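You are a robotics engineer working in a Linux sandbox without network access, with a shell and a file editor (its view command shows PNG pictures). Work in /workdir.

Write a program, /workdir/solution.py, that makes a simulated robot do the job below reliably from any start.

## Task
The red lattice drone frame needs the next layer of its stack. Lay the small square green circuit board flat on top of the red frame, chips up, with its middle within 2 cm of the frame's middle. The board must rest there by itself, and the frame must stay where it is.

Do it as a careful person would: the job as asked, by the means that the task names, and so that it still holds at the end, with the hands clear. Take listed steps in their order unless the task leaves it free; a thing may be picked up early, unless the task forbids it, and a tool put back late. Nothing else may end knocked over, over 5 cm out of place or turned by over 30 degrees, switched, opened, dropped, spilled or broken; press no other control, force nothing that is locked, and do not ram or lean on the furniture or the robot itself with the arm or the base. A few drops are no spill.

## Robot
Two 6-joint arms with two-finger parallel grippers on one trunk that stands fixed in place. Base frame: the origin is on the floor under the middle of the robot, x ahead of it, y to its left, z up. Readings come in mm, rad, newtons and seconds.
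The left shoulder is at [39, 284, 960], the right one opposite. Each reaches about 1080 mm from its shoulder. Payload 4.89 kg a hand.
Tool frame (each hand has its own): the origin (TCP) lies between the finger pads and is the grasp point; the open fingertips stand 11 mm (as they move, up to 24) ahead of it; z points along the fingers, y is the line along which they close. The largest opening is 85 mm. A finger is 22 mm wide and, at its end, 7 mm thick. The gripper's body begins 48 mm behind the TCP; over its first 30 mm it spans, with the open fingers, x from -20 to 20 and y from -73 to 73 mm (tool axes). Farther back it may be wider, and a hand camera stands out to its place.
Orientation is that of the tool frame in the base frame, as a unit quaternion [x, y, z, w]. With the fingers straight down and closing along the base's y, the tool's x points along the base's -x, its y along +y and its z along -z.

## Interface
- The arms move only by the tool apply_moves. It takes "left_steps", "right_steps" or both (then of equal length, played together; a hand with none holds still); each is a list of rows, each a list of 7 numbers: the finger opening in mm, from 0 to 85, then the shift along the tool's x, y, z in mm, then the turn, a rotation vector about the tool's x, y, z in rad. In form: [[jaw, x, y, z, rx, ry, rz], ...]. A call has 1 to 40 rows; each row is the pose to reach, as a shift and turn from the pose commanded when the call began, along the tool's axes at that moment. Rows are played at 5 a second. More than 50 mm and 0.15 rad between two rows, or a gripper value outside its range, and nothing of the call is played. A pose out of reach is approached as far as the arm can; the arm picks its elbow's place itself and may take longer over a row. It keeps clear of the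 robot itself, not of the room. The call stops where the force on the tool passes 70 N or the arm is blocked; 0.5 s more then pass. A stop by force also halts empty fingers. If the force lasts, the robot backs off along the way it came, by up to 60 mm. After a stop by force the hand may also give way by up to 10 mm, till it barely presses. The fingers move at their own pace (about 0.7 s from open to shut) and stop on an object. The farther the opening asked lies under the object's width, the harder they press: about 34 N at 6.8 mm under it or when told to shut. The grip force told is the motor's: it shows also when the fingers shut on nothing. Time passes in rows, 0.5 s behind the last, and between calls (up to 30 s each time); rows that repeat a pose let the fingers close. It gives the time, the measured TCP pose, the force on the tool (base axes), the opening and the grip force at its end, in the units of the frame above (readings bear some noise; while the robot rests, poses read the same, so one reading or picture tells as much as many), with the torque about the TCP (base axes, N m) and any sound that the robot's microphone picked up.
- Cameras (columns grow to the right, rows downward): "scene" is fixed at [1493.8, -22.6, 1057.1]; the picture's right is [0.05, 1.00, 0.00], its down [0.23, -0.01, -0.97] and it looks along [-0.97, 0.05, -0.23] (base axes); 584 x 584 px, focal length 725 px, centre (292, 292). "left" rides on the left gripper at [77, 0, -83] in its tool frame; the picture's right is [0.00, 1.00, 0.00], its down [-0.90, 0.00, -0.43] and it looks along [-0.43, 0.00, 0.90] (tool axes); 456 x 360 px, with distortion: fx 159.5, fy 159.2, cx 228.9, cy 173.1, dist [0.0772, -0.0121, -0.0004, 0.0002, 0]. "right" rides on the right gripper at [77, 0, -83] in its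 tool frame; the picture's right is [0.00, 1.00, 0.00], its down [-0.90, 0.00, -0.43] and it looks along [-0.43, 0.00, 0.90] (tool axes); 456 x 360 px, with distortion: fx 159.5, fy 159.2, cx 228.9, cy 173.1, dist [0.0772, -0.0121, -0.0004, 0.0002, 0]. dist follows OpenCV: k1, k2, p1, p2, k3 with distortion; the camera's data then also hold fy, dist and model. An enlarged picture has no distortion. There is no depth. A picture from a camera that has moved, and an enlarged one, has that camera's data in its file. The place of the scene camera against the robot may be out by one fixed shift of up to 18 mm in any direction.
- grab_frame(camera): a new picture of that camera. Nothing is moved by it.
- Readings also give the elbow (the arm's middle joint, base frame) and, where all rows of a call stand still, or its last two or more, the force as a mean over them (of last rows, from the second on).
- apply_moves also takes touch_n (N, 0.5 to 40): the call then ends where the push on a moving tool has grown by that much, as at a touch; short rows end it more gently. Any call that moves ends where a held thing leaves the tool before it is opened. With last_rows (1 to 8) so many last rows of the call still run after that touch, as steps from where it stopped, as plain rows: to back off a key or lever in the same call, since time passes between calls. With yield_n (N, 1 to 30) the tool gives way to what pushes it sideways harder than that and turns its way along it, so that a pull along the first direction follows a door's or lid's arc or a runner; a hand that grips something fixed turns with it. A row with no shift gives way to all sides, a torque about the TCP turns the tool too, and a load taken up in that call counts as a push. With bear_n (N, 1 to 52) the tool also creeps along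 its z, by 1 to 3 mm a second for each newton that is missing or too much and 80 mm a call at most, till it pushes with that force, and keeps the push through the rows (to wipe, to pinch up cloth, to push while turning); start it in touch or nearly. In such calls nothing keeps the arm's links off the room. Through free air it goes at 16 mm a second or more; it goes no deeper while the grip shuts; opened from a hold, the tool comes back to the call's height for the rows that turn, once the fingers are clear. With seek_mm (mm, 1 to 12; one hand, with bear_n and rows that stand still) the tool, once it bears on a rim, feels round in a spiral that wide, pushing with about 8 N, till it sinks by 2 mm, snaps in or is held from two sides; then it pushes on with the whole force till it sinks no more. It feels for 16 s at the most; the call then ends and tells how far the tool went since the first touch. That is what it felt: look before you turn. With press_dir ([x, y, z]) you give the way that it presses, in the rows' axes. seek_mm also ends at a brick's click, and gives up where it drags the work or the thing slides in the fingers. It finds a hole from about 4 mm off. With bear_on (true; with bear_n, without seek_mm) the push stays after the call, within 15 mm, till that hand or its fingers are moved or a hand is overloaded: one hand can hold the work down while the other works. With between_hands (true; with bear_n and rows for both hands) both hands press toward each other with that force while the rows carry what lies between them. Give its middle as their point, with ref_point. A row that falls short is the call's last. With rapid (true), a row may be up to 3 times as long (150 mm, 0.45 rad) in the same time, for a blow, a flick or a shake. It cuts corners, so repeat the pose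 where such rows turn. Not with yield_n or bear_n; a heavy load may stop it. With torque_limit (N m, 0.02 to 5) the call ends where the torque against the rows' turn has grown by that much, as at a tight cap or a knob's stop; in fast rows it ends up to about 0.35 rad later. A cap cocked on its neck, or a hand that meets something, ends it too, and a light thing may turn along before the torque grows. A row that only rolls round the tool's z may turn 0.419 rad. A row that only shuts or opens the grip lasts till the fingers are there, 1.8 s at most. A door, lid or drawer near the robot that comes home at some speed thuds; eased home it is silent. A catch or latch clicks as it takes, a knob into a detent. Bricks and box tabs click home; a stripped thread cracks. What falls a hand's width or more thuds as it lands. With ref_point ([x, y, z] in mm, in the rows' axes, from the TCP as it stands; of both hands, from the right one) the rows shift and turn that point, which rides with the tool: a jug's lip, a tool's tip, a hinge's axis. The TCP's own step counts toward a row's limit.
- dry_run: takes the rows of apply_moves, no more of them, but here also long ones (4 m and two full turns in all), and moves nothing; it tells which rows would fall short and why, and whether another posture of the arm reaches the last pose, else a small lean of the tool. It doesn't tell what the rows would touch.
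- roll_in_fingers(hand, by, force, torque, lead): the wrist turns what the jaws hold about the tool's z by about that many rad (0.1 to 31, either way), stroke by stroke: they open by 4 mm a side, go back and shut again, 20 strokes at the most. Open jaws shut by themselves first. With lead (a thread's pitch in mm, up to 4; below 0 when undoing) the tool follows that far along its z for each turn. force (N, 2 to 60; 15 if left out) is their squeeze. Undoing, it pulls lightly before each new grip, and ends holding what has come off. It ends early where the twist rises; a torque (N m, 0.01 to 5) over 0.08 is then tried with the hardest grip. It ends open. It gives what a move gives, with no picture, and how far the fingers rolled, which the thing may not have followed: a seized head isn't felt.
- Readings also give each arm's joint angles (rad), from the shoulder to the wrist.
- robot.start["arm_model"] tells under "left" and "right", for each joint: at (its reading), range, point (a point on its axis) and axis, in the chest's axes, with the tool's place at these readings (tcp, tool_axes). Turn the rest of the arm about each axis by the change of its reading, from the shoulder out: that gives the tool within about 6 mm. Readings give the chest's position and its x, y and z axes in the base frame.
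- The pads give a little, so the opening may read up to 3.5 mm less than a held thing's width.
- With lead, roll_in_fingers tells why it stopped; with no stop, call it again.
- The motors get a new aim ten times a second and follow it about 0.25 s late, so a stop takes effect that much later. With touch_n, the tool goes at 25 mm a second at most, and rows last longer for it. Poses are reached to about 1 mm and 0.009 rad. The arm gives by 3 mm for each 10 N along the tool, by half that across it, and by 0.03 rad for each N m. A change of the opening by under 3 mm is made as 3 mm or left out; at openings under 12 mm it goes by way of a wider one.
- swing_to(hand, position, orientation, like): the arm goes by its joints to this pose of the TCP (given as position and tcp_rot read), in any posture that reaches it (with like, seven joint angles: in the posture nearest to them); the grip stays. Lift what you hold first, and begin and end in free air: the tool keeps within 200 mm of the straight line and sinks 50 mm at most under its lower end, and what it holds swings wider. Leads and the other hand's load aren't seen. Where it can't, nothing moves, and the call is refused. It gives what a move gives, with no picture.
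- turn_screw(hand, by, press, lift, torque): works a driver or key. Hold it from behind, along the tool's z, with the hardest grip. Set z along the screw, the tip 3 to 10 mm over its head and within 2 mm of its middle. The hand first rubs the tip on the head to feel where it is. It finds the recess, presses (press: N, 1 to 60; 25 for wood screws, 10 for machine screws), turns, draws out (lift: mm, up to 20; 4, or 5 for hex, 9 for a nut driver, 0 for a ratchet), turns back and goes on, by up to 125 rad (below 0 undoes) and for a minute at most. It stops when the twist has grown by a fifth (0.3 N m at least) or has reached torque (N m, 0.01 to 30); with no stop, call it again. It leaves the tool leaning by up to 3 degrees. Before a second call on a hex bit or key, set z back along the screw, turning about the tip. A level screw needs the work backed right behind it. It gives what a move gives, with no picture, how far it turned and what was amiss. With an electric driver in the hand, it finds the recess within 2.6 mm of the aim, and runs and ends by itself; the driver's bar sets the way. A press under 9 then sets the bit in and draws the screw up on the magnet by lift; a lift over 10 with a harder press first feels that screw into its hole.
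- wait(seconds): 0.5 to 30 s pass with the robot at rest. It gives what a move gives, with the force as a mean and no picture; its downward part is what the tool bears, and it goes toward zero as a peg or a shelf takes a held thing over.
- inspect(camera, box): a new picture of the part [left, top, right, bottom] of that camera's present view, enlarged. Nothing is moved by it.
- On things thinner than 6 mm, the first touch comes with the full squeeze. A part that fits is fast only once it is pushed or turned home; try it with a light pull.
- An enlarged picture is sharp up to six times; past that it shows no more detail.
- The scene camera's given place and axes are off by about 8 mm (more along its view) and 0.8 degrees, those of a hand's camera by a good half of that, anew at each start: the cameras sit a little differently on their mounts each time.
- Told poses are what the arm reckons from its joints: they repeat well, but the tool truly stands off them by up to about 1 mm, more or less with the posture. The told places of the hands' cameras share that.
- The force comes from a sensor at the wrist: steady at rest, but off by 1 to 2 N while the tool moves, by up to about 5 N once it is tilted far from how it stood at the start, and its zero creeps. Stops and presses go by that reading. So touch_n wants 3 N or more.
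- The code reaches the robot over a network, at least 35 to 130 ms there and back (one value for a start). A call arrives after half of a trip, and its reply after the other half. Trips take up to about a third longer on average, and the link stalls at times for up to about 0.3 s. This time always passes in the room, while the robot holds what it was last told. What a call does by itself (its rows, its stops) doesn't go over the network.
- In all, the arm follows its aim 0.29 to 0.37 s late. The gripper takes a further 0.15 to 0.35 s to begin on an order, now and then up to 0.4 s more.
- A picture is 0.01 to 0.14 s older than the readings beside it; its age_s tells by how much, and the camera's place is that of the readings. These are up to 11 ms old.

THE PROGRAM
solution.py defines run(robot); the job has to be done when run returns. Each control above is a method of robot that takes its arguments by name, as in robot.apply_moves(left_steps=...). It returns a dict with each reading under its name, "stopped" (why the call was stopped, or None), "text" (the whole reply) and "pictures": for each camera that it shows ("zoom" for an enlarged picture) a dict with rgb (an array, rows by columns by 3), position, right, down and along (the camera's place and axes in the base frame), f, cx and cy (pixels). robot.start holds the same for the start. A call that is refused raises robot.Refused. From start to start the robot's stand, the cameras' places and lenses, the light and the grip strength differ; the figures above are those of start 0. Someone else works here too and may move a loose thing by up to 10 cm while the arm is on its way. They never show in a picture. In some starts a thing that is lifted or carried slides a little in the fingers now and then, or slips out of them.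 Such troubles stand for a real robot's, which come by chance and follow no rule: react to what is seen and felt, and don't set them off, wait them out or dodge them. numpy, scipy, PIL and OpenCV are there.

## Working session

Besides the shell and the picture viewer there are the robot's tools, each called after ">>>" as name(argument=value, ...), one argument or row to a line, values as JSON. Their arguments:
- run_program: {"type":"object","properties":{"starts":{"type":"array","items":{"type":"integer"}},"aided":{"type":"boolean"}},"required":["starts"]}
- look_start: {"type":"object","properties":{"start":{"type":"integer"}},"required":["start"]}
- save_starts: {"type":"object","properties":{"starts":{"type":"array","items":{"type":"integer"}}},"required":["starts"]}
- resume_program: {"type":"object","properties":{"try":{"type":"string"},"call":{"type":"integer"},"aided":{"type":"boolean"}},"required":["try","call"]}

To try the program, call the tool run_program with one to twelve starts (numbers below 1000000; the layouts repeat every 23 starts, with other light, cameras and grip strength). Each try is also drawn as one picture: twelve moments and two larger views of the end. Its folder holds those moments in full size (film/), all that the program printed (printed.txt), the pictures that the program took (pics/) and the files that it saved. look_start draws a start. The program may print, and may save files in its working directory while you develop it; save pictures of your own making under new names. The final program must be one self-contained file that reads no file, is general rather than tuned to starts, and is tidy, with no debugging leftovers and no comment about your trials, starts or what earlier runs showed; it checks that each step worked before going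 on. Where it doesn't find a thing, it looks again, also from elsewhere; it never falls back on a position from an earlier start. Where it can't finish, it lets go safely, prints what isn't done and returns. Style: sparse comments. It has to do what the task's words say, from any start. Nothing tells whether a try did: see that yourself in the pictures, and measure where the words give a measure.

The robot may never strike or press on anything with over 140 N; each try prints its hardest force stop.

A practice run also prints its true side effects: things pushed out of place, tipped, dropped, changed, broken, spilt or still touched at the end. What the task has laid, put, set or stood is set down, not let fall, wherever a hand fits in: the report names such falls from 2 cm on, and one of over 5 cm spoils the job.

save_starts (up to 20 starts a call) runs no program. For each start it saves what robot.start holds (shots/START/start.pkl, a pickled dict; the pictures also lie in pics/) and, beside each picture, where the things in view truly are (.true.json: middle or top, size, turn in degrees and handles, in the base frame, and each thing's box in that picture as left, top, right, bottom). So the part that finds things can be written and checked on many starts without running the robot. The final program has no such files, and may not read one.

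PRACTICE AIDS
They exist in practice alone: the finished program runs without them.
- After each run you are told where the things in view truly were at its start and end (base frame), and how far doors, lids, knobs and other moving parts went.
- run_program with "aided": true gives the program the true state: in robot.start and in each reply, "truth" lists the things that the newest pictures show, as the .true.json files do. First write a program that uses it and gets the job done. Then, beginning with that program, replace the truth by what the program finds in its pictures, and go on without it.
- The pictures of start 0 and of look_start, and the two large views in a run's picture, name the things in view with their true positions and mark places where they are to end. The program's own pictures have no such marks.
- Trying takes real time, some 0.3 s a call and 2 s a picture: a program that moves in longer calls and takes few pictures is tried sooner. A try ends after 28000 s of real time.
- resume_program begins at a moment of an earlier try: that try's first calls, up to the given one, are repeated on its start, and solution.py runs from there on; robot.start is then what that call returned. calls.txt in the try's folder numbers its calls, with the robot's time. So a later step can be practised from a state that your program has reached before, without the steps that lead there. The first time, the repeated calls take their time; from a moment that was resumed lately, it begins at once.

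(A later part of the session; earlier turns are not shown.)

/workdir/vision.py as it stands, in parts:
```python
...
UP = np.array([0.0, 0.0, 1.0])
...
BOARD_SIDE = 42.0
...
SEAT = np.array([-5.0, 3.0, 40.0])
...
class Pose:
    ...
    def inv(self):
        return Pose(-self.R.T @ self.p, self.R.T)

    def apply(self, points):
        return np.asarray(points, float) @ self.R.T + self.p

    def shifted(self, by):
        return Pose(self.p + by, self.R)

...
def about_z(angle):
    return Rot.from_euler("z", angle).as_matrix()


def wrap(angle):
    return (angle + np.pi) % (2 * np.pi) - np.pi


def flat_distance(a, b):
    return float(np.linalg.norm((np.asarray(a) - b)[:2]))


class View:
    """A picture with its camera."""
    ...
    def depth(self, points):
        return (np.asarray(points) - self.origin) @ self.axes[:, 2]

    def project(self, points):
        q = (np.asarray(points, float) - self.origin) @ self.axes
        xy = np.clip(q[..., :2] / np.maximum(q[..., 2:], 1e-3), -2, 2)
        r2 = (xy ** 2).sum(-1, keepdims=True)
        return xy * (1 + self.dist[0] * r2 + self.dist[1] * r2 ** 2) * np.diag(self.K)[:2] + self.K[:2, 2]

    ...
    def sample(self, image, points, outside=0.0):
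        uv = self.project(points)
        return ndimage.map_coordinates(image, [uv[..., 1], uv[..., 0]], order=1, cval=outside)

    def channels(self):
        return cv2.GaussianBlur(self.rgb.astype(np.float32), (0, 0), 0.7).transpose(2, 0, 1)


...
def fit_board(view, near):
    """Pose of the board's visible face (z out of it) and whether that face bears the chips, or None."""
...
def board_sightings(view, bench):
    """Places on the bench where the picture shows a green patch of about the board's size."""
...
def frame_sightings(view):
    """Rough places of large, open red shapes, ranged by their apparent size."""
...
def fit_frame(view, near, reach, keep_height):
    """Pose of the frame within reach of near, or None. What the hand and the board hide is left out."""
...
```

```bash
cd /workdir; cat > main.py <<'E'


def bare_bench(view):
    """Where the picture shows smooth, bright wood and nothing on it."""
    r, g, b = view.channels()
    wood = (r > 0.45 * np.percentile(r, 85)) & (r > g - 8) & (g > b - 8) & (r - g < 0.36 * r)
    edges = np.max([ndimage.gaussian_gradient_magnitude(c, 1.0) for c in (r, g, b)], axis=0)
    return wood & (edges < 0.035 * r)


class Setback(Exception):
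    """A step did not work; the job goes on from what is seen next."""


def fingertips(opening):
    """How far the fingertips stand ahead of the TCP at this opening."""
    return np.interp(opening, [0, 30, 42, 50, 60, 70, 85], [24.1, 23.7, 22.8, 21.4, 19.1, 16.4, 11.1])


def pointing_down(heading):
    """Tool axes with the fingers down and the hand camera looking along this heading."""
    return about_z(heading) @ np.diag([-1.0, 1.0, -1.0])


class Hand:
    def __init__(self, job, side):
        self.job, self.robot, self.side = job, job.robot, side
        start = self.robot.start
        model = start["arm_model"][side]
        points, axes = np.array(model["point"], float), np.array(model["axis"], float)
        self.base = np.array(start["chest position"], float) + points[0] @ np.array(start["chest axes"], float)
        across = np.eye(3) - np.outer(axes[1], axes[1])
        self.length = sum(np.linalg.norm(across @ (points[b] - points[a])) for a, b in ((1, 3), (3, 4)))
        self.offset = abs((points[5] - points[0]) @ axes[1])
        self.wrist = np.linalg.norm(points[6] - points[5])
        self.tool = np.linalg.norm(model["tcp"] - points[6])
        self.jaw = 85.0
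        self.parked = False
        self.holding = False
        self.camera_shift = None

    @property
    def pose(self):
        last = self.job.last
        return Pose(np.array(last[self.side + "_position"], float), Rot.from_quat(last[self.side + "_tcp_rot"]).as_matrix())

    @property
    def width(self):
        return self.job.last[self.side + "_grip_width"]

    def heading_to(self, point):
        return np.arctan2(point[1] - self.base[1], point[0] - self.base[0])

    def reaches(self, pose):
        """Whether the arm gets to this pose with its elbow still bent."""
        wrist = pose.p - self.tool * pose.R[:, 2] - self.base
        out = np.sqrt(max(wrist[0] ** 2 + wrist[1] ** 2 - self.offset ** 2, 0))
        lean = np.arctan2(pose.R[:2, 2] @ wrist[:2] / np.linalg.norm(wrist[:2]), -pose.R[2, 2])
        span = np.hypot(out - self.wrist * np.cos(lean), wrist[2] - self.wrist * np.sin(lean))
        return 0.3 * self.length < span < 0.99 * self.length

    def play(self, goal, shares, jaw=None, **options):
        """Go the given shares of the straight way to goal; tells whether the call was stopped."""
        self.jaw = self.jaw if jaw is None else float(jaw)
        self.parked = False
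        way = self.pose.inv() @ goal
        step = np.r_[way.p, Rot.from_matrix(way.R).as_rotvec()]
        rows = [[self.jaw, *(step * share).tolist()] for share in shares]
        self.job.last = self.robot.apply_moves(**{self.side + "_steps": rows}, **options)
        log("play", self.side, goal.p, self.pose.p, self.width, self.job.last[self.side + "_grip_force"], self.job.last[self.side + "_force"], len(rows), self.job.last["time_s"], self.job.last["stopped"], self.job.last.get("sound"))
        if self.holding and self.width < BOARD_SIDE - 4.5:
            self.holding = False
            raise Setback("the board left the fingers")
        return self.job.last["stopped"] is not None

    def move(self, goal, jaw=None, speed=220.0):
        way = self.pose.inv() @ goal
        seconds = max(np.linalg.norm(way.p) / speed, Rot.from_matrix(way.R).magnitude() / 0.65)
        t = np.linspace(0, 1, int(np.clip(np.ceil(5 * 1.6 * seconds), 2, 38)) + 1)[1:]
        stopped = self.play(goal, [*(0.5 - 0.5 * np.cos(np.pi * t)), 1.0], jaw)
        if stopped or np.linalg.norm(self.pose.p - goal.p) > 8:
            raise Setback(f"the {self.side} hand did not get to its place")

    def travel(self, goal, height, jaw=None, speed=220.0):
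        """Go to goal, moving sideways only at or above this height."""
        here = self.pose
        if here.p[2] < height - 3:
            self.move(here.shifted((height - here.p[2]) * UP), speed=speed)
        self.move(goal.shifted(max(height - goal.p[2], 0) * UP), jaw, speed)
        if goal.p[2] < height - 0.5:
            self.move(goal, speed=speed)

    def feel(self, way):
        """Go slowly this way until something is touched; tells whether it was."""
        rows = int(np.clip(np.linalg.norm(way) / 2.5, 2, 40))
        return self.play(self.pose.shifted(way), np.linspace(0, 1, rows + 1)[1:], touch_n=4.0)

    def set_jaw(self, jaw, shift=(0, 0, 0)):
        self.play(self.pose.shifted(shift), [0.5, 1, 1, 1, 1, 1], jaw)

    def corrected(self, pic):
        view = View(pic)
        if self.camera_shift is not None:
            view.origin = view.origin + self.pose.R @ self.camera_shift
        return view

    def view(self):
        return self.corrected(self.robot.grab_frame(camera=self.side)["pictures"][self.side])

    def zoom(self, point, radius):
        """An enlarged picture of what lies within radius of point."""
        view = View(self.robot.start["pictures"][self.side])
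        mount = self.job.start_poses[self.side].inv() @ Pose(view.origin, view.axes)
        camera = self.pose @ mount
        view.origin, view.axes = camera.p, camera.R
        half = np.clip(radius * view.f / max(view.depth(point), 50.0), 20, view.size.min() / 2)
        centre = np.clip(view.project(point), half, view.size - half)
        box = [int(v) for v in np.r_[centre - half, centre + half]]
        reply = self.robot.inspect(camera=self.side, box=box)
        return self.corrected(reply["pictures"]["zoom"])

    def viewpoint(self, point, height):
        """A pose at this height, within reach, from which the camera looks at point."""
        heading = self.heading_to(point)
        ahead = np.array([np.cos(heading), np.sin(heading), 0])
        back = 0.48 * (height + 83 - point[2]) - 77
        pose = Pose(np.r_[point[:2], height] - back * ahead, pointing_down(heading))
        for _ in range(25):
            if self.reaches(pose):
                return pose
            pose = pose.shifted(-10 * ahead)
        return None

    def look_at_board(self, near):
        return fit_board(self.zoom(near, 48), near)

    def board_in_hand(self):
        """The held board's pose in the tool frame."""
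        between_tips = self.pose.apply([0, 0, fingertips(BOARD_SIDE)])
        found = self.look_at_board(between_tips)
        if found is None or np.linalg.norm(found[0].p - between_tips) > 25:
            raise Setback("the board is not seen between the fingers")
        grip = self.pose.inv() @ found[0]
        log("in hand", self.side, grip.p, np.degrees(Rot.from_matrix(np.diag([-1, 1, -1]) @ grip.R).as_euler("zyx")), found[1:])
        return grip


class Job:
    ROUNDS = 10
    CARRY = 52.0
    CLEAR = 110.0

    def __init__(self, robot):
        self.robot, self.last = robot, robot.start
        self.hands = [Hand(self, side) for side in ("left", "right")]
        self.start_poses = {hand.side: hand.pose for hand in self.hands}
        self.high = max(pose.p[2] for pose in self.start_poses.values())
        self.bench = None
        self.frame = None
        self.survey = None
        self.board_place = None

    def nearest_hand(self, point):
        return min(self.hands, key=lambda hand: flat_distance(hand.base, point))

    def park(self, hand):
        if not hand.parked:
            place = np.r_[hand.base[:2] + [450, 60 * np.sign(hand.base[1])], self.high]
            hand.travel(Pose(place, pointing_down(0)), self.travel_height(), jaw=85)
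            hand.parked = True

    def travel_height(self):
        return self.high if self.bench is None else self.bench + self.CLEAR

    def go_and_look(self, hand, point, height):
        """Bring this hand's camera over point, with the other hand out of the way."""
        pose = hand.viewpoint(point, height)
        if pose is None:
            return False
        self.park(next(other for other in self.hands if other is not hand))
        hand.travel(pose, self.travel_height(), jaw=85)
        return True

    def search_views(self):
        """Fresh pictures: first from where the cameras are, then from a sweep over the bench."""
        yield View(self.robot.grab_frame(camera="scene")["pictures"]["scene"])
        for hand in self.hands:
            yield hand.view()
        for hand in self.hands:
            for ahead, aside in ((750, 60), (850, 300), (550, 300), (550, 60)):
                point = np.array([ahead, aside * np.sign(hand.base[1]), self.high - 230])
                if self.go_and_look(hand, point, self.high):
                    yield hand.view()

    def find_frame(self):
        for view in self.search_views():
            for place in frame_sightings(view):
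                if place[2] < self.high - 60 and self.examine_frame(place):
                    return
        raise Setback("the red frame was not found")

    def examine_frame(self, place):
        for _ in range(3):
            hand = self.nearest_hand(place)
            if not self.go_and_look(hand, place, self.high if self.bench is None else self.bench + 190):
                return False
            view = hand.view()
            place = min(frame_sightings(view), key=lambda p: flat_distance(p, place), default=None)
            if place is None:
                return False
            found = fit_frame(hand.zoom(place, 110), place, 24, keep_height=False)
            if found is not None:
                log("frame", found[0].p, np.degrees(found[0].yaw), found[1:])
                self.frame, self.survey = found[0], view
                self.bench = self.frame.p[2] if self.bench is None else self.bench
                return True
        return False

    def seat_poses(self, hand, grip):
        """Tool poses that hold the board diagonally on the rails, the easiest first."""
        seat = np.r_[self.frame.apply(SEAT)[:2], self.bench + SEAT[2]]
        poses = [Pose(seat, about_z(self.frame.yaw + np.pi / 4 + k * np.pi / 2)) @ grip.inv() for k in range(4)]
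        return self.comfortable(hand, poses)

    def comfortable(self, hand, poses):
        def twist(pose):
            return abs(wrap(pose.yaw + np.pi - hand.heading_to(pose.p)))

        return sorted((pose for pose in poses if twist(pose) < 1.9 and hand.reaches(pose.shifted(40 * UP))), key=twist)

    def hand_for(self, place):
        """The hand nearest to the frame if it reaches this place, else the nearest one."""
        hand = self.nearest_hand(self.frame.p)
        return hand if hand.reaches(Pose(place + 70 * UP, pointing_down(0))) else self.nearest_hand(place)

    def find_board(self):
        if self.board_place is not None:
            found = self.examine_board(self.board_place)
            if found is not None:
                return found
        for view in self.search_views():
            for place in board_sightings(view, self.bench):
                found = self.examine_board(place)
                if found is not None:
                    return found
        raise Setback("the green board was not found")

    def examine_board(self, place):
        for _ in range(3):
            hand = self.hand_for(place)
            if not self.go_and_look(hand, place, self.bench + 130):
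                return None
            aim = place
            place = min(board_sightings(hand.view(), self.bench), key=lambda p: flat_distance(p, aim), default=None)
            if place is None or flat_distance(place, aim) > 200:
                return None
            found = hand.look_at_board(place)
            if found is not None:
                log("board", hand.side, found[0].p, np.degrees([found[0].yaw, found[0].tilt]), found[1:])
                place = self.board_place = found[0].p
                if self.hand_for(place) is hand:
                    return hand, found[0], found[1]
        return None

    def grasp_poses(self, board, opening):
        """Tool poses with the fingertips level with the board's underside, on either pair of edges."""
        if board.tilt < np.radians(6):
            board = Pose(board.p, about_z(board.yaw))
        return [board @ Pose(fingertips(opening) * UP, pointing_down(k * np.pi / 2)) for k in range(4)]

    def pick(self, hand, board):
        calibrated = hand.camera_shift is not None
        opening, doubt = (56.0, 4.0) if calibrated else (68.0, 14.0)
        view = hand.view()
        bare = bare_bench(view).astype(np.float32)
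        tips = np.array([(x, s * (opening / 2 + y), fingertips(opening))
                         for x in range(-14, 15, 4) for y in range(-2, 13, 3) for s in (-1, 1)])
        options = self.comfortable(hand, self.grasp_poses(board, opening))
        if not options:
            raise Setback("the board is out of reach")
        log("bare", [(np.degrees(p.yaw).round(), view.sample(bare, p.apply(tips)).mean().round(2)) for p in options])
        grasp = max(enumerate(options), key=lambda o: view.sample(bare, o[1].apply(tips)).mean() - 0.12 * o[0])[1]

        standoff = doubt + 12
        hand.travel(grasp.shifted(-standoff * grasp.R[:, 2]), self.bench + 90, jaw=opening)
        for _ in range(4):
            found = hand.look_at_board(board.p)
            if found is None or np.linalg.norm(found[0].p - board.p) > 15:
                raise Setback("the board is no longer where it was seen")
            board = found[0]
            grasp = max(self.grasp_poses(board, opening), key=lambda pose: np.trace(pose.R.T @ grasp.R))
            error = hand.pose.inv() @ grasp
            log("pregrasp", board.p, np.degrees([board.yaw, board.tilt]), error.p, found[1:])
            if np.linalg.norm(error.p[:2]) < 2 and Rot.from_matrix(error.R).magnitude() < 0.06:
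                break
            hand.move(grasp.shifted(-standoff * grasp.R[:, 2]))

        touched = hand.feel(grasp.p + doubt * grasp.R[:, 2] - hand.pose.p)
        if touched and (hand.pose.inv() @ grasp).p[2] > doubt:
            raise Setback("a finger met something beside the board")
        growth = fingertips(BOARD_SIDE) - fingertips(opening)
        hand.set_jaw(BOARD_SIDE - 7, -(growth - 0.5) * grasp.R[:, 2])
        if abs(hand.width - BOARD_SIDE) > 4:
            raise Setback("the fingers did not close on the board's edges")
        grip = hand.board_in_hand()
        hand.holding = True
        if touched and board.tilt < np.radians(6) and abs(board.p[2] - self.bench) < 20:
            if not calibrated:
                hand.camera_shift = np.array([0, -grip.p[1], fingertips(BOARD_SIDE) - grip.p[2]])
                self.bench = hand.pose.p[2] - fingertips(BOARD_SIDE)
        hand.move(hand.pose.shifted(max(self.bench + self.CARRY + fingertips(BOARD_SIDE) - hand.pose.p[2], 10) * UP), speed=100)

    def level_grip(self, hand):
        """The held board's pose in the tool frame, with a lean that is only noise taken out."""
        grip = hand.board_in_hand()
        square = Pose(grip.p, np.diag([-1.0, 1.0, -1.0]) @ grip.R)
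        if square.tilt < np.radians(4):
            grip = Pose(grip.p, np.diag([-1.0, 1.0, -1.0]) @ about_z(np.pi / 2 * round(square.yaw / (np.pi / 2))))
        return grip

    def carry(self, hand, goal):
        hand.travel(goal, self.bench + self.CARRY + fingertips(BOARD_SIDE), speed=160)

    def bare_spot(self, board):
        """A free place on the bench that both hands reach, with a short way from the board to the frame."""
        grid = np.stack(np.meshgrid(np.arange(300, 1100, 5.0), np.arange(-500, 500, 5.0), [self.bench]), -1)[:, :, 0]
        bare = self.survey.sample(ndimage.minimum_filter(bare_bench(self.survey), 3).astype(np.float32), grid) > 0.5
        room = 5 * ndimage.distance_transform_edt(bare)
        cost = (np.linalg.norm(grid - board.p, axis=2) + np.linalg.norm(grid - self.frame.p, axis=2)
                - 8 * np.minimum(room, 65))
        for place in grid[room > 42][np.argsort(cost[room > 42])]:
            if all(hand.reaches(Pose(place + 130 * UP, pointing_down(0))) for hand in self.hands):
                return place
        raise Setback("no free place on the bench is within reach of both hands")

    def set_down(self, hand, goal, doubt):
        """Lower the board until it is borne at goal, let go and draw back."""
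        touched = hand.feel(goal.p - doubt * UP - hand.pose.p)
        log("set down", hand.pose.p - goal.p, touched)
        if not touched or hand.pose.p[2] > goal.p[2] + doubt:
            raise Setback("the board did not come to rest at the height expected")
        hand.holding = False
        hand.set_jaw(58)
        hand.move(hand.pose.shifted(60 * UP), speed=120)

    def set_aside(self, hand, spot):
        grip = self.level_grip(hand)
        turn = wrap(hand.heading_to(spot) - np.pi - hand.pose.yaw)
        goal = Pose(spot, about_z((hand.pose @ grip).yaw + np.clip(turn, -0.6, 0.6))) @ grip.inv()
        self.carry(hand, goal.shifted(14 * UP))
        self.board_place = spot
        self.set_down(hand, goal, 7)

    def lay(self, hand):
        """Bring the board over the rails, line it up by sight and set it down."""
        for _ in range(8):
            grip = self.level_grip(hand)
            goal = self.seat_poses(hand, grip)[0]
            if flat_distance(goal.p, hand.pose.p) > 1.5 or abs(wrap(goal.yaw - hand.pose.yaw)) > 0.05:
                self.carry(hand, goal.shifted((self.CARRY - SEAT[2]) * UP))
            near = np.r_[self.frame.p[:2], self.bench]
            view = hand.zoom(near, 120)
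            found = fit_frame(view, near, 16, keep_height=True) or fit_frame(view, near, 110, keep_height=True)
            if found is None:
                raise Setback("the frame is not seen under the board")
            self.frame = found[0]
            log("frame", found[0].p, np.degrees(found[0].yaw), found[1:])
            goal = self.seat_poses(hand, grip)[0]
            if flat_distance(goal.p, hand.pose.p) < 2 and abs(wrap(goal.yaw - hand.pose.yaw)) < 0.06:
                self.board_place = self.frame.apply(SEAT)
                self.set_down(hand, goal, 6)
                return
        raise Setback("the board could not be lined up with the frame")

    def seated(self, hand, board, chips_up):
        """Whether the board lies flat on top of the frame, chips up and near its middle."""
        if not chips_up or board.tilt > np.radians(10) or flat_distance(board.p, self.frame.p) > 120:
            return False
        near = np.r_[self.frame.p[:2], self.bench]
        found = fit_frame(hand.zoom(near, 115), near, 24, keep_height=False)
        if found is None:
            return False
        self.frame = found[0]
        offset = self.frame.inv().apply(board.p)
        log("seated", offset, np.degrees(board.tilt), self.frame.p)
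        return np.linalg.norm(offset[:2]) < 15 and abs(offset[2] - SEAT[2]) < 8

    def step(self):
        """Take the board one stage further; tells whether it was found lying where it belongs."""
        if self.frame is None:
            self.find_frame()
        hand, board, chips_up = self.find_board()
        if self.seated(hand, board, chips_up):
            return True
        if not chips_up:
            raise Setback("the board lies chips down")
        spot = self.bare_spot(board)
        log("spot", spot)
        self.pick(hand, board)
        if self.seat_poses(hand, self.level_grip(hand)):
            self.lay(hand)
        else:
            self.set_aside(hand, spot)
        return False

    def recover(self):
        for hand in self.hands:
            if hand.holding:
                self.set_aside(hand, self.bare_spot(hand.pose))
            elif not hand.parked and self.bench is not None and hand.pose.p[2] < self.travel_height():
                self.board_place = np.r_[hand.pose.p[:2], self.bench]
                hand.set_jaw(max(hand.width, 56))
                hand.move(hand.pose.shifted((self.travel_height() - hand.pose.p[2]) * UP))

    def run(self):
        for _ in range(self.ROUNDS):
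            try:
                if self.step():
                    print("Done: the board lies on top of the frame.")
                    break
            except Setback as setback:
                print("Setback:", setback)
                self.recover()
        else:
            print("Not done: the board does not lie on the frame.")
        for hand in self.hands:
            self.park(hand)


def run(robot):
    Job(robot).run()
E
cat > dev.py <<'E'


np.set_printoptions(precision=1, suppress=True, linewidth=200)
def log(*a):
    print(*[np.round(x, 2) if isinstance(x, (float, np.floating)) else x for x in a])

class Spy:
    def __init__(s, robot):
        s._r = robot; s.start = robot.start; s.Refused = robot.Refused; s.rec = []; s.seen = {}
        s.note(robot.start)
    def note(s, r):
        for t in r.get('truth') or []:
            if t['name'] in ('speed controller board', 'red printed frame'):
                v = (t['centre'], t['yaw'], t['tilt'], t['foot_top_z'])
                if s.seen.get(t['name']) != v:
                    s.seen[t['name']] = v; print('    TRUTH', t['name'][:5], *v)
    def __getattr__(s, name):
        f = getattr(s._r, name)
        def g(**k):
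            r = f(**k); s.note(r)
            s.rec.append((name, k, {a: b for a, b in r.items() if a != 'truth'}, dict(s.seen)))
            if name == 'apply_moves':
                for line in r['text'].splitlines():
                    if not line.startswith(('time_s', 'left_', 'right_', 'chest', 'left joints', 'right joints', 'stopped')): print('    TEXT', line)
            return r
        return g

_run = run
def run(robot):
    import pickle
    spy = Spy(robot)
    try:
        _run(spy)
    finally:
        pickle.dump(spy.rec, open('rec.pkl', 'wb'))
E
cat vision.py main.py dev.py > solution.py; python3 -c "import solution"
```

```text
(no output)
```

>>> run_program(
  starts=[0],
  aided=true,
)

```text
start 0: the program ran to its end; ended at 86 s after 57 calls; force stops 0; side effects: none; picture: runs/006_start0/film.png
truly, at the start (base frame, mm): speed controller board middle [820.0, -200.0, 753.0], turned 0.0 degrees; red printed frame middle [875.0, 121.0, 769.0], turned 0.0 degrees; hex driver middle [535.0, 221.0, 759.0], turned 92.0 degrees; nut driver middle [500.0, 202.0, 759.0], turned 86.0 degrees; hex driver middle [570.0, 231.0, 759.0], turned 88.0 degrees; black case lid middle [653.0, -191.0, 761.0], turned to 180.0 degrees (shut 0.0, open 180.0); nut tray middle [525.0, 370.0, 758.0], turned 0.0 degrees; black case zip middle [627.0, 21.0, 770.0], slid to 0.0 (shut 0.0, open 98.0); kitchen scale tare button middle [508.0, 453.0, 769.0], slid to -0.0 (shut 0.0, open 2.0); rolled wrist strap middle [702.0, -99.0, 762.0], turned -6.0 degrees; grey case zip middle [782.0, 235.0, 771.0], slid to -0.0 (shut 0.0, open 143.0); black case middle [675.0, -55.0, 766.0], turned -6.0 degrees; failed print middle [771.0, 120.0,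 757.0], turned 0.0 degrees; record button middle [735.0, 24.0, 771.0], slid to -0.0 (shut 0.0, open 2.0); action camera middle [732.0, 34.0, 762.0], turned -20.0 degrees; kitchen scale middle [570.0, 495.0, 759.0], turned -90.0 degrees
truly, at the end (base frame, mm): speed controller board middle [871.0, 123.0, 791.0], turned 45.0 degrees; red printed frame middle [874.0, 121.0, 769.0], turned 0.0 degrees; kitchen scale middle [570.0, 495.0, 759.0], turned -90.0 degrees; nut tray middle [525.0, 370.0, 758.0], turned 0.0 degrees; hex driver middle [570.0, 231.0, 759.0], turned 88.0 degrees; hex driver middle [535.0, 221.0, 759.0], turned 92.0 degrees; nut driver middle [500.0, 202.0, 759.0], turned 86.0 degrees; black case lid middle [653.0, -191.0, 761.0], turned to 180.0 degrees (shut 0.0, open 180.0); rear left ducted propeller middle [847.0, 360.0, 780.0], turned to 0.0 degrees (shut 0.0, open 360.0); grey case zip middle [782.0, 235.0, 771.0], slid to -0.0 (shut 0.0, open 143.0)
truly, parts that move: black case lid turns from 0 (shut) to 180 (open) degrees: 180 at the start, 180 to 180 on the way, 180 at the end; black case zip slides from 0 (shut) to 98 (open) mm: 0 at the start, 0 to 0 on the way, 0 at the end; kitchen scale tare button slides from 0 (shut) to 2 (open) mm: -0 at the start, -0 to -0 on the way, -0 at the end; grey case zip slides from 0 (shut) to 143 (open) mm: -0 at the start, -0 to -0 on the way, -0 at the end; record button slides from 0 (shut) to 2 (open) mm: -0 at the start, -0 to -0 on the way, -0 at the end; rear right ducted propeller turns from 0 (shut) to 360 (open) degrees: 0 at the start, 0 to 0 on the way, 0 at the end; front right ducted propeller turns from 0 (shut) to 360 (open) degrees: 0 at the start, 0 to 0 on the way, 0 at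 the end; front left yellow propeller turns from 0 (shut) to 360 (open) degrees: 0 at the start, 0 to 0 on the way, 0 at the end
335610392))
spot [680.  130.  749.7]
bare [(np.float64(131.0), np.float32(1.0)), (np.float64(-139.0), np.float32(1.0))]
play left [679.6 126.6 839.7] [680.3 126.6 839.2] 68.5 0.1 [-0.1, 0.0, 0.6] 7 59.5 None None
play left [679.6 126.6 785.2] [679.2 126.7 785.7] 68.5 0.1 [-0.4, 0.0, 0.7] 3 60.8 None None
pregrasp [679.4 126.2 744.7] [41.3  1.7] [-0.5 -0.1 24. ] (True, np.float64(0.28045023223324783))
play left [679.4 126.2 747.7] [679.7 126.3 766.7] 68.5 0.0 [0.5, -0.9, 1.6] 15 63.7 stopped in row 10 (left hand): the force on the tool changed by as much as was asked; the commanded pose now lies on the row's line, as far along as the tool got None
    TRUTH speed [679.0, 128.0, 753.0] 41.0 0 [750.0, 756.0]
play left [679.7 126.3 772.1] [679.7 126.5 772.2] 42.0 26.4 [-0.4, 0.6, -0.1] 6 66.2 None None
in hand left [-0.2  1.7 27.3] [89.8  2.1  0.1] (True, np.float64(0.2981242109234766))
    TRUTH speed [679.0, 128.0, 805.0] 41.0 0 [802.0, 808.0]
play left [679.7 126.5 824.2] [679.6 126.3 824.2] 42.0 25.9 [0.2, -0.2, -0.5] 6 68.3 None None
in hand left [ 0.1 -0.  23.2] [-90.2   0.7   0.4] (True, np.float64(0.27971294626331755))
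in hand left [ 0.1 -0.  23.3] [-90.2   0.6   0.3] (True, np.float64(0.27992147759700886))
    TRUTH speed [870.0, 123.0, 805.0] 45.0 0 [802.0, 808.0]
play left [871.3 122.4 824.7] [871.  121.8 824.6] 42.0 26.6 [-0.9, 0.5, 0.0] 11 71.6 None None
frame [875.4 118.2 748.4] -0.03 (np.float64(0.9463414634146341), np.float64(0.7142857142857143))
    TRUTH speed [871.0, 123.0, 792.0] 45.0 0 [789.0, 795.0]
    TRUTH red p [874.0, 121.0, 769.0] 0.0 0 [749.0, 790.0]
play left [870.5 121.2 806.7] [871.8 121.2 811. ] 42.0 26.6 [0.2, 0.2, 0.8] 7 74.2 stopped in row 7 (left hand): the force on the tool changed by as much as was asked; the commanded pose now lies on the row's line, as far along as the tool got None
set down [ 1.3 -0.  -1.7] True
    TRUTH speed [871.0, 123.0, 791.0] 45.0 1 [788.0, 795.0]
play left [871.8 121.2 811. ] [871.8 121.2 811. ] 58.0 0.1 [0.1, -0.1, 0.1] 6 76.5 None None
play left [871.8 121.2 871. ] [870.6 121.1 871.2] 58.0 0.1 [0.0, 0.2, -0.1] 5 78.2 None None
play left [864.3 123.5 879.4] [864.4 123.2 879.2] 85.3 0.2 [-0.3, 0.1, -0.2] 7 80.3 None None
board left [872.2 121.8 785.9] [-135.5    1.2] (True, np.float64(0.22032758025566768))
seated [-3.4  3.6 38.2] 1.2 [875.7 118.2 747.8]
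Done: the board lies on top of the frame.
play left [ 510.1  480.1 1021.6] [ 511.2  481.6 1021.6] 85.3 0.2 [-0.4, -0.4, 0.0] 21 85.8 None None
```

View /workdir/runs/006_start0/film.png

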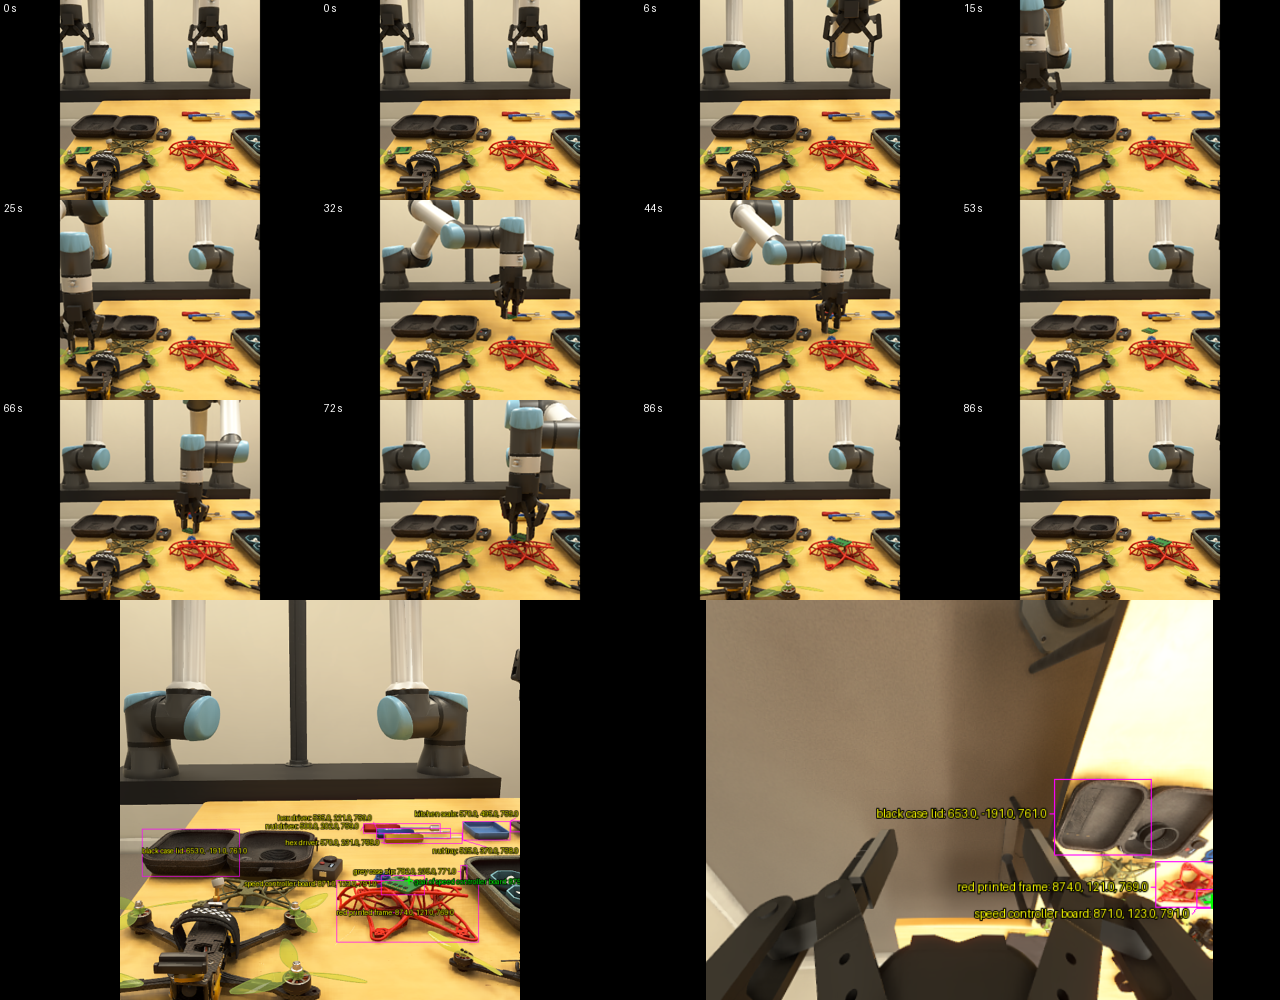

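>>> run_program(
  starts=[1,2,3,4,5,6,7,8,9,10,11,12],
  aided=true,
)

```text
start 1: the program ran to its end; ended at 70 s after 53 calls; force stops 0; side effects: none; picture: runs/007_start1/film.png
truly, at the start (base frame, mm): speed controller board middle [820.0, -100.0, 753.0], turned 0.0 degrees; red printed frame middle [875.0, 221.0, 769.0], turned 0.0 degrees; black case lid middle [653.0, -91.0, 761.0], turned to 180.0 degrees (shut 0.0, open 180.0); hex driver middle [570.0, 331.0, 759.0], turned 88.0 degrees; hex driver middle [535.0, 321.0, 759.0], turned 92.0 degrees; nut driver middle [500.0, 302.0, 759.0], turned 86.0 degrees; rolled wrist strap middle [702.0, 1.0, 762.0], turned -6.0 degrees; black case zip middle [627.0, 121.0, 770.0], slid to 0.0 (shut 0.0, open 98.0); black case middle [675.0, 45.0, 766.0], turned -6.0 degrees; nut tray middle [525.0, 470.0, 758.0], turned 0.0 degrees; lens hood middle [704.0, 54.0, 765.0], turned -6.0 degrees; grey case zip middle [782.0, 335.0, 771.0], slid to -0.0 (shut 0.0, open 143.0); failed print middle [771.0, 220.0, 757.0], turned 0.0 degrees; action camera middle [732.0, 134.0, 762.0], turned -20.0 degrees; olive printed frame middle [824.0, 22.0, 762.0], turned 0.0 degrees; propeller nut middle [907.0, -109.0, 787.0], turned 0.0 degrees
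truly, at the end (base frame, mm): speed controller board middle [869.0, 222.0, 791.0], turned 46.0 degrees; red printed frame middle [875.0, 221.0, 769.0], turned 0.0 degrees; kitchen scale tare button middle [508.0, 553.0, 769.0], slid to -0.0 (shut 0.0, open 2.0); nut tray middle [525.0, 470.0, 758.0], turned 0.0 degrees; kitchen scale middle [570.0, 595.0, 759.0], turned -90.0 degrees; hex driver middle [570.0, 331.0, 759.0], turned 88.0 degrees; hex driver middle [535.0, 321.0, 759.0], turned 92.0 degrees; nut driver middle [500.0, 302.0, 759.0], turned 86.0 degrees; flight battery middle [595.0, 730.0, 765.0], turned 90.0 degrees; flight battery middle [525.0, 750.0, 765.0], turned 90.0 degrees; grey case zip middle [782.0, 335.0, 771.0], slid to -0.0 (shut 0.0, open 143.0); rear left ducted propeller middle [847.0, 460.0, 780.0], turned to 0.0 degrees (shut 0.0, open 360.0); rear right ducted propeller middle [846.0, 381.0, 780.0], turned to 0.0 degrees (shut 0.0, open 360.0); grey case middle [853.0, 428.0, 767.0], turned 1.0 degrees; ducted mini drone middle [869.0, 420.0, 783.0], turned -1.0 degrees; grey case lid middle [851.0, 607.0, 760.0], turned to 180.0 degrees (shut 0.0, open 180.0)
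truly, parts that move: black case lid turns from 0 (shut) to 180 (open) degrees: 180 at the start, 180 to 180 on the way, 180 at the end; black case zip slides from 0 (shut) to 98 (open) mm: 0 at the start, 0 to 0 on the way, 0 at the end; grey case zip slides from 0 (shut) to 143 (open) mm: -0 at the start, -0 to -0 on the way, -0 at the end; kitchen scale tare button slides from 0 (shut) to 2 (open) mm: -0 at the start, -0 to -0 on the way, -0 at the end; rear right ducted propeller turns from 0 (shut) to 360 (open) degrees: 0 at the start, 0 to 0 on the way, 0 at the end; rear left ducted propeller turns from 0 (shut) to 360 (open) degrees: 0 at the start, 0 to 0 on the way, 0 at the end; front right ducted propeller turns from 0 (shut) to 360 (open) degrees: 0 at the start, 0 to 0 on the way, 0 at the end; rear left motor turns from 0 (shut) to 360 (open) degrees: -0 at the start, -0 to -0 on the way, -0 at the end
ose now lies on the row's line, as far along as the tool got None
play left [837.5 -63.1 771.7] [837.4 -63.1 771.9] 42.1 21.4 [-0.3, -0.2, -0.1] 6 45.3 None None
in hand left [ 0.5  0.  22.1] [-89.9   2.2  -0.2] (True, np.float64(0.35705223905213246))
    TRUTH speed [837.0, -66.0, 805.0] -29.0 0 [802.0, 808.0]
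play left [837.4 -63.1 823.9] [837.9 -63.4 823.8] 42.1 21.3 [0.2, 0.1, -0.1] 6 47.5 None None
in hand left [ 0.6  0.2 22.2] [-89.9   0.8  -0.1] (True, np.float64(0.2932202276117447))
    TRUTH speed [837.0, -66.0, 805.0] -29.0 0 [802.0, 807.0]
in hand left [ 0.6  0.2 22.2] [-89.9   0.7  -0.1] (True, np.float64(0.2973155030280431))
    TRUTH speed [867.0, 218.0, 806.0] 45.0 0 [803.0, 809.0]
play left [865.5 219.9 823.9] [865.2 220.5 824.8] 42.1 20.8 [-0.2, -0.6, 0.1] 17 52.0 None None
    TRUTH speed [867.0, 218.0, 804.0] 45.0 0 [801.0, 807.0]
play left [865.5 219.9 823.3] [864.6 220.  823.3] 42.1 21.6 [0.0, -0.6, 0.3] 3 53.4 None None
frame [872.5 221.7 748.3] 0.63 (np.float64(0.9510869565217391), np.float64(0.6411149825783972))
in hand left [ 0.   0.2 22. ] [-90.    2.2  -0.4] (True, np.float64(0.2846374708076237))
    TRUTH speed [870.0, 222.0, 805.0] 45.0 0 [802.0, 808.0]
play left [867.3 224.5 823.9] [867.7 223.9 823.9] 42.1 21.5 [-0.1, -0.3, 0.0] 3 55.2 None None
    TRUTH speed [870.0, 223.0, 804.0] 46.0 0 [801.0, 807.0]
play left [867.3 224.5 823.1] [867.2 225.2 822.9] 42.1 21.2 [0.2, -0.4, -0.2] 3 56.5 None None
frame [872.3 221.9 748. ] 0.65 (np.float64(0.9572192513368984), np.float64(0.6515679442508711))
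    TRUTH speed [869.0, 222.0, 792.0] 46.0 0 [789.0, 795.0]
play left [867.2 224.7 805.1] [866.9 224.  811.1] 42.1 21.0 [0.1, -0.3, 0.9] 7 58.9 stopped in row 7 (left hand): the force on the tool changed by as much as was asked; the commanded pose now lies on the row's line, as far along as the tool got None
set down [-0.3 -0.7  0. ] True
    TRUTH speed [869.0, 222.0, 791.0] 46.0 1 [788.0, 795.0]
play left [866.9 224.  811.1] [866.9 224.  811.1] 58.0 0.1 [0.0, -0.2, 0.3] 6 61.2 None None
play left [866.9 224.  871.1] [867.  224.5 870.9] 58.0 0.1 [-0.1, -0.2, -0.3] 5 62.9 None None
play left [860.9 226.4 879.1] [860.6 226.3 879.6] 84.9 0.0 [0.6, -0.5, 0.2] 8 65.3 None None
board left [866.1 223.2 786.6] [-133.9    1. ] (True, np.float64(0.2018213265458347))
seated [-5.   3.3 38.5] 1.0 [871.1 220.  748.1]
Done: the board lies on top of the frame.
play left [510.  480.1 983.2] [510.6 481.6 981.5] 84.9 0.1 [0.2, -0.4, -0.1] 18 70.2 None None

start 2: the program ran to its end; ended at 25 s after 27 calls; force stops 0; side effects: none; picture: runs/007_start2/film.png
truly, at the start (base frame, mm): speed controller board middle [820.0, -150.0, 753.0], turned 0.0 degrees; red printed frame middle [875.0, 171.0, 769.0], turned 0.0 degrees; hex driver middle [570.0, 281.0, 759.0], turned 88.0 degrees; hex driver middle [535.0, 271.0, 759.0], turned 92.0 degrees; nut driver middle [500.0, 252.0, 759.0], turned 86.0 degrees; nut tray middle [525.0, 420.0, 758.0], turned 0.0 degrees; black case zip middle [627.0, 71.0, 770.0], slid to 0.0 (shut 0.0, open 98.0); grey case zip middle [782.0, 285.0, 771.0], slid to -0.0 (shut 0.0, open 143.0); failed print middle [771.0, 170.0, 757.0], turned 0.0 degrees; action camera middle [732.0, 84.0, 762.0], turned -20.0 degrees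; kitchen scale tare button middle [508.0, 503.0, 769.0], slid to -0.0 (shut 0.0, open 2.0); rear right ducted propeller middle [846.0, 331.0, 780.0], turned to 0.0 degrees (shut 0.0, open 360.0); kitchen scale middle [570.0, 545.0, 759.0], turned -90.0 degrees; black case middle [675.0, -5.0, 766.0], turned -6.0 degrees; lens hood middle [704.0, 4.0, 765.0], turned -6.0 degrees; rear left ducted propeller middle [847.0, 410.0, 780.0], turned to 0.0 degrees (shut 0.0, open 360.0)
truly, at the end (base frame, mm): speed controller board middle [820.0, -150.0, 753.0], turned 0.0 degrees; red printed frame middle [875.0, 171.0, 769.0], turned 0.0 degrees; nut tray middle [525.0, 420.0, 758.0], turned 0.0 degrees; kitchen scale middle [570.0, 545.0, 759.0], turned -90.0 degrees; flight battery middle [595.0, 680.0, 765.0], turned 90.0 degrees; flight battery middle [525.0, 700.0, 765.0], turned 90.0 degrees; hex driver middle [570.0, 281.0, 759.0], turned 88.0 degrees; hex driver middle [535.0, 271.0, 759.0], turned 92.0 degrees; nut driver middle [500.0, 252.0, 759.0], turned 86.0 degrees; flight battery middle [665.0, 720.0, 765.0], turned 90.0 degrees; grey case zip middle [782.0, 285.0, 771.0], slid to -0.0 (shut 0.0, open 143.0); rear left ducted propeller middle [847.0, 410.0, 780.0], turned to 0.0 degrees (shut 0.0, open 360.0); grey case lid middle [851.0, 557.0, 760.0], turned to 180.0 degrees (shut 0.0, open 180.0); rear right ducted propeller middle [846.0, 331.0, 780.0], turned to 0.0 degrees (shut 0.0, open 360.0); grey case middle [853.0, 378.0, 767.0], turned 1.0 degrees; black case lid middle [653.0, -141.0, 761.0], turned to 180.0 degrees (shut 0.0, open 180.0)
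truly, parts that move: black case zip slides from 0 (shut) to 98 (open) mm: 0 at the start, 0 to 0 on the way, 0 at the end; grey case zip slides from 0 (shut) to 143 (open) mm: -0 at the start, -0 to -0 on the way, -0 at the end; kitchen scale tare button slides from 0 (shut) to 2 (open) mm: -0 at the start, -0 to -0 on the way, -0 at the end; rear right ducted propeller turns from 0 (shut) to 360 (open) degrees: 0 at the start, 0 to 0 on the way, 0 at the end; rear left ducted propeller turns from 0 (shut) to 360 (open) degrees: 0 at the start, 0 to 0 on the way, 0 at the end; front right ducted propeller turns from 0 (shut) to 360 (open) degrees: 0 at the start, 0 to 0 on the way, 0 at the end; rear left motor turns from 0 (shut) to 360 (open) degrees: -0 at the start, -0 to -0 on the way, -0 at the end; front left yellow propeller turns from 0 (shut) to 360 (open) degrees: 0 at the start, 0 to 0 on the way, 0 at the end
 row 1 (row 1: joint 3 at its end (1 is at the shoulder); short by 12.0 mm and 0.017 rad)
play left [ 803.1 -139.1  876.7] [ 800.8 -114.2  884.3] 85.1 0.0 [0.6, 0.3, -0.6] 3 12.1 None None
Setback: the left hand did not get to its place
    TEXT left hand out of reach, approached as far as the arm can: row 1 (row 1: joint 3 at its end (1 is at the shoulder); short by 11.0 mm and 0.017 rad)
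play left [ 802.9 -139.6  876.7] [ 800.2 -116.2  883. ] 85.1 0.1 [1.0, -0.4, -1.1] 3 13.1 None None
Setback: the left hand did not get to its place
    TEXT left hand out of reach, approached as far as the arm can: row 1 (row 1: joint 3 at its end (1 is at the shoulder); short by 10.0 mm and 0.017 rad)
play left [ 803.  -139.7  876.7] [ 799.1 -119.   881.8] 85.1 0.1 [0.4, -0.2, -0.5] 3 14.1 None None
Setback: the left hand did not get to its place
    TEXT left hand out of reach, approached as far as the arm can: row 1 (row 1: joint 3 at its end (1 is at the shoulder); short by 9.0 mm and 0.017 rad)
play left [ 803.  -139.4  876.7] [ 799.  -120.2  880.6] 85.1 0.0 [1.1, -1.1, -0.5] 3 15.1 None None
Setback: the left hand did not get to its place
    TEXT left hand out of reach, approached as far as the arm can: row 1 (row 1: joint 3 at its end (1 is at the shoulder); short by 8.0 mm and 0.017 rad)
play left [ 802.9 -139.6  876.7] [ 797.8 -121.9  879.6] 85.1 0.1 [0.9, -0.6, -2.2] 3 16.0 None None
Setback: the left hand did not get to its place
    TEXT left hand out of reach, approached as far as the arm can: row 1 (row 1: joint 3 at its end (1 is at the shoulder); short by 8.0 mm and 0.017 rad)
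play left [ 802.9 -139.2  876.7] [ 797.8 -124.   879.6] 85.1 0.0 [0.6, 0.3, -1.3] 3 17.1 None None
Setback: the left hand did not get to its place
    TEXT left hand out of reach, approached as far as the arm can: row 1 (row 1: joint 3 at its end (1 is at the shoulder); short by 7.0 mm and 0.017 rad)
play left [ 803.  -139.4  876.7] [ 797.1 -124.8  878.6] 85.1 0.1 [0.6, 0.3, -0.9] 3 18.2 None None
Setback: the left hand did not get to its place
    TEXT left hand out of reach, approached as far as the arm can: row 1 (row 1: joint 3 at its end (1 is at the shoulder); short by 7.0 mm and 0.017 rad)
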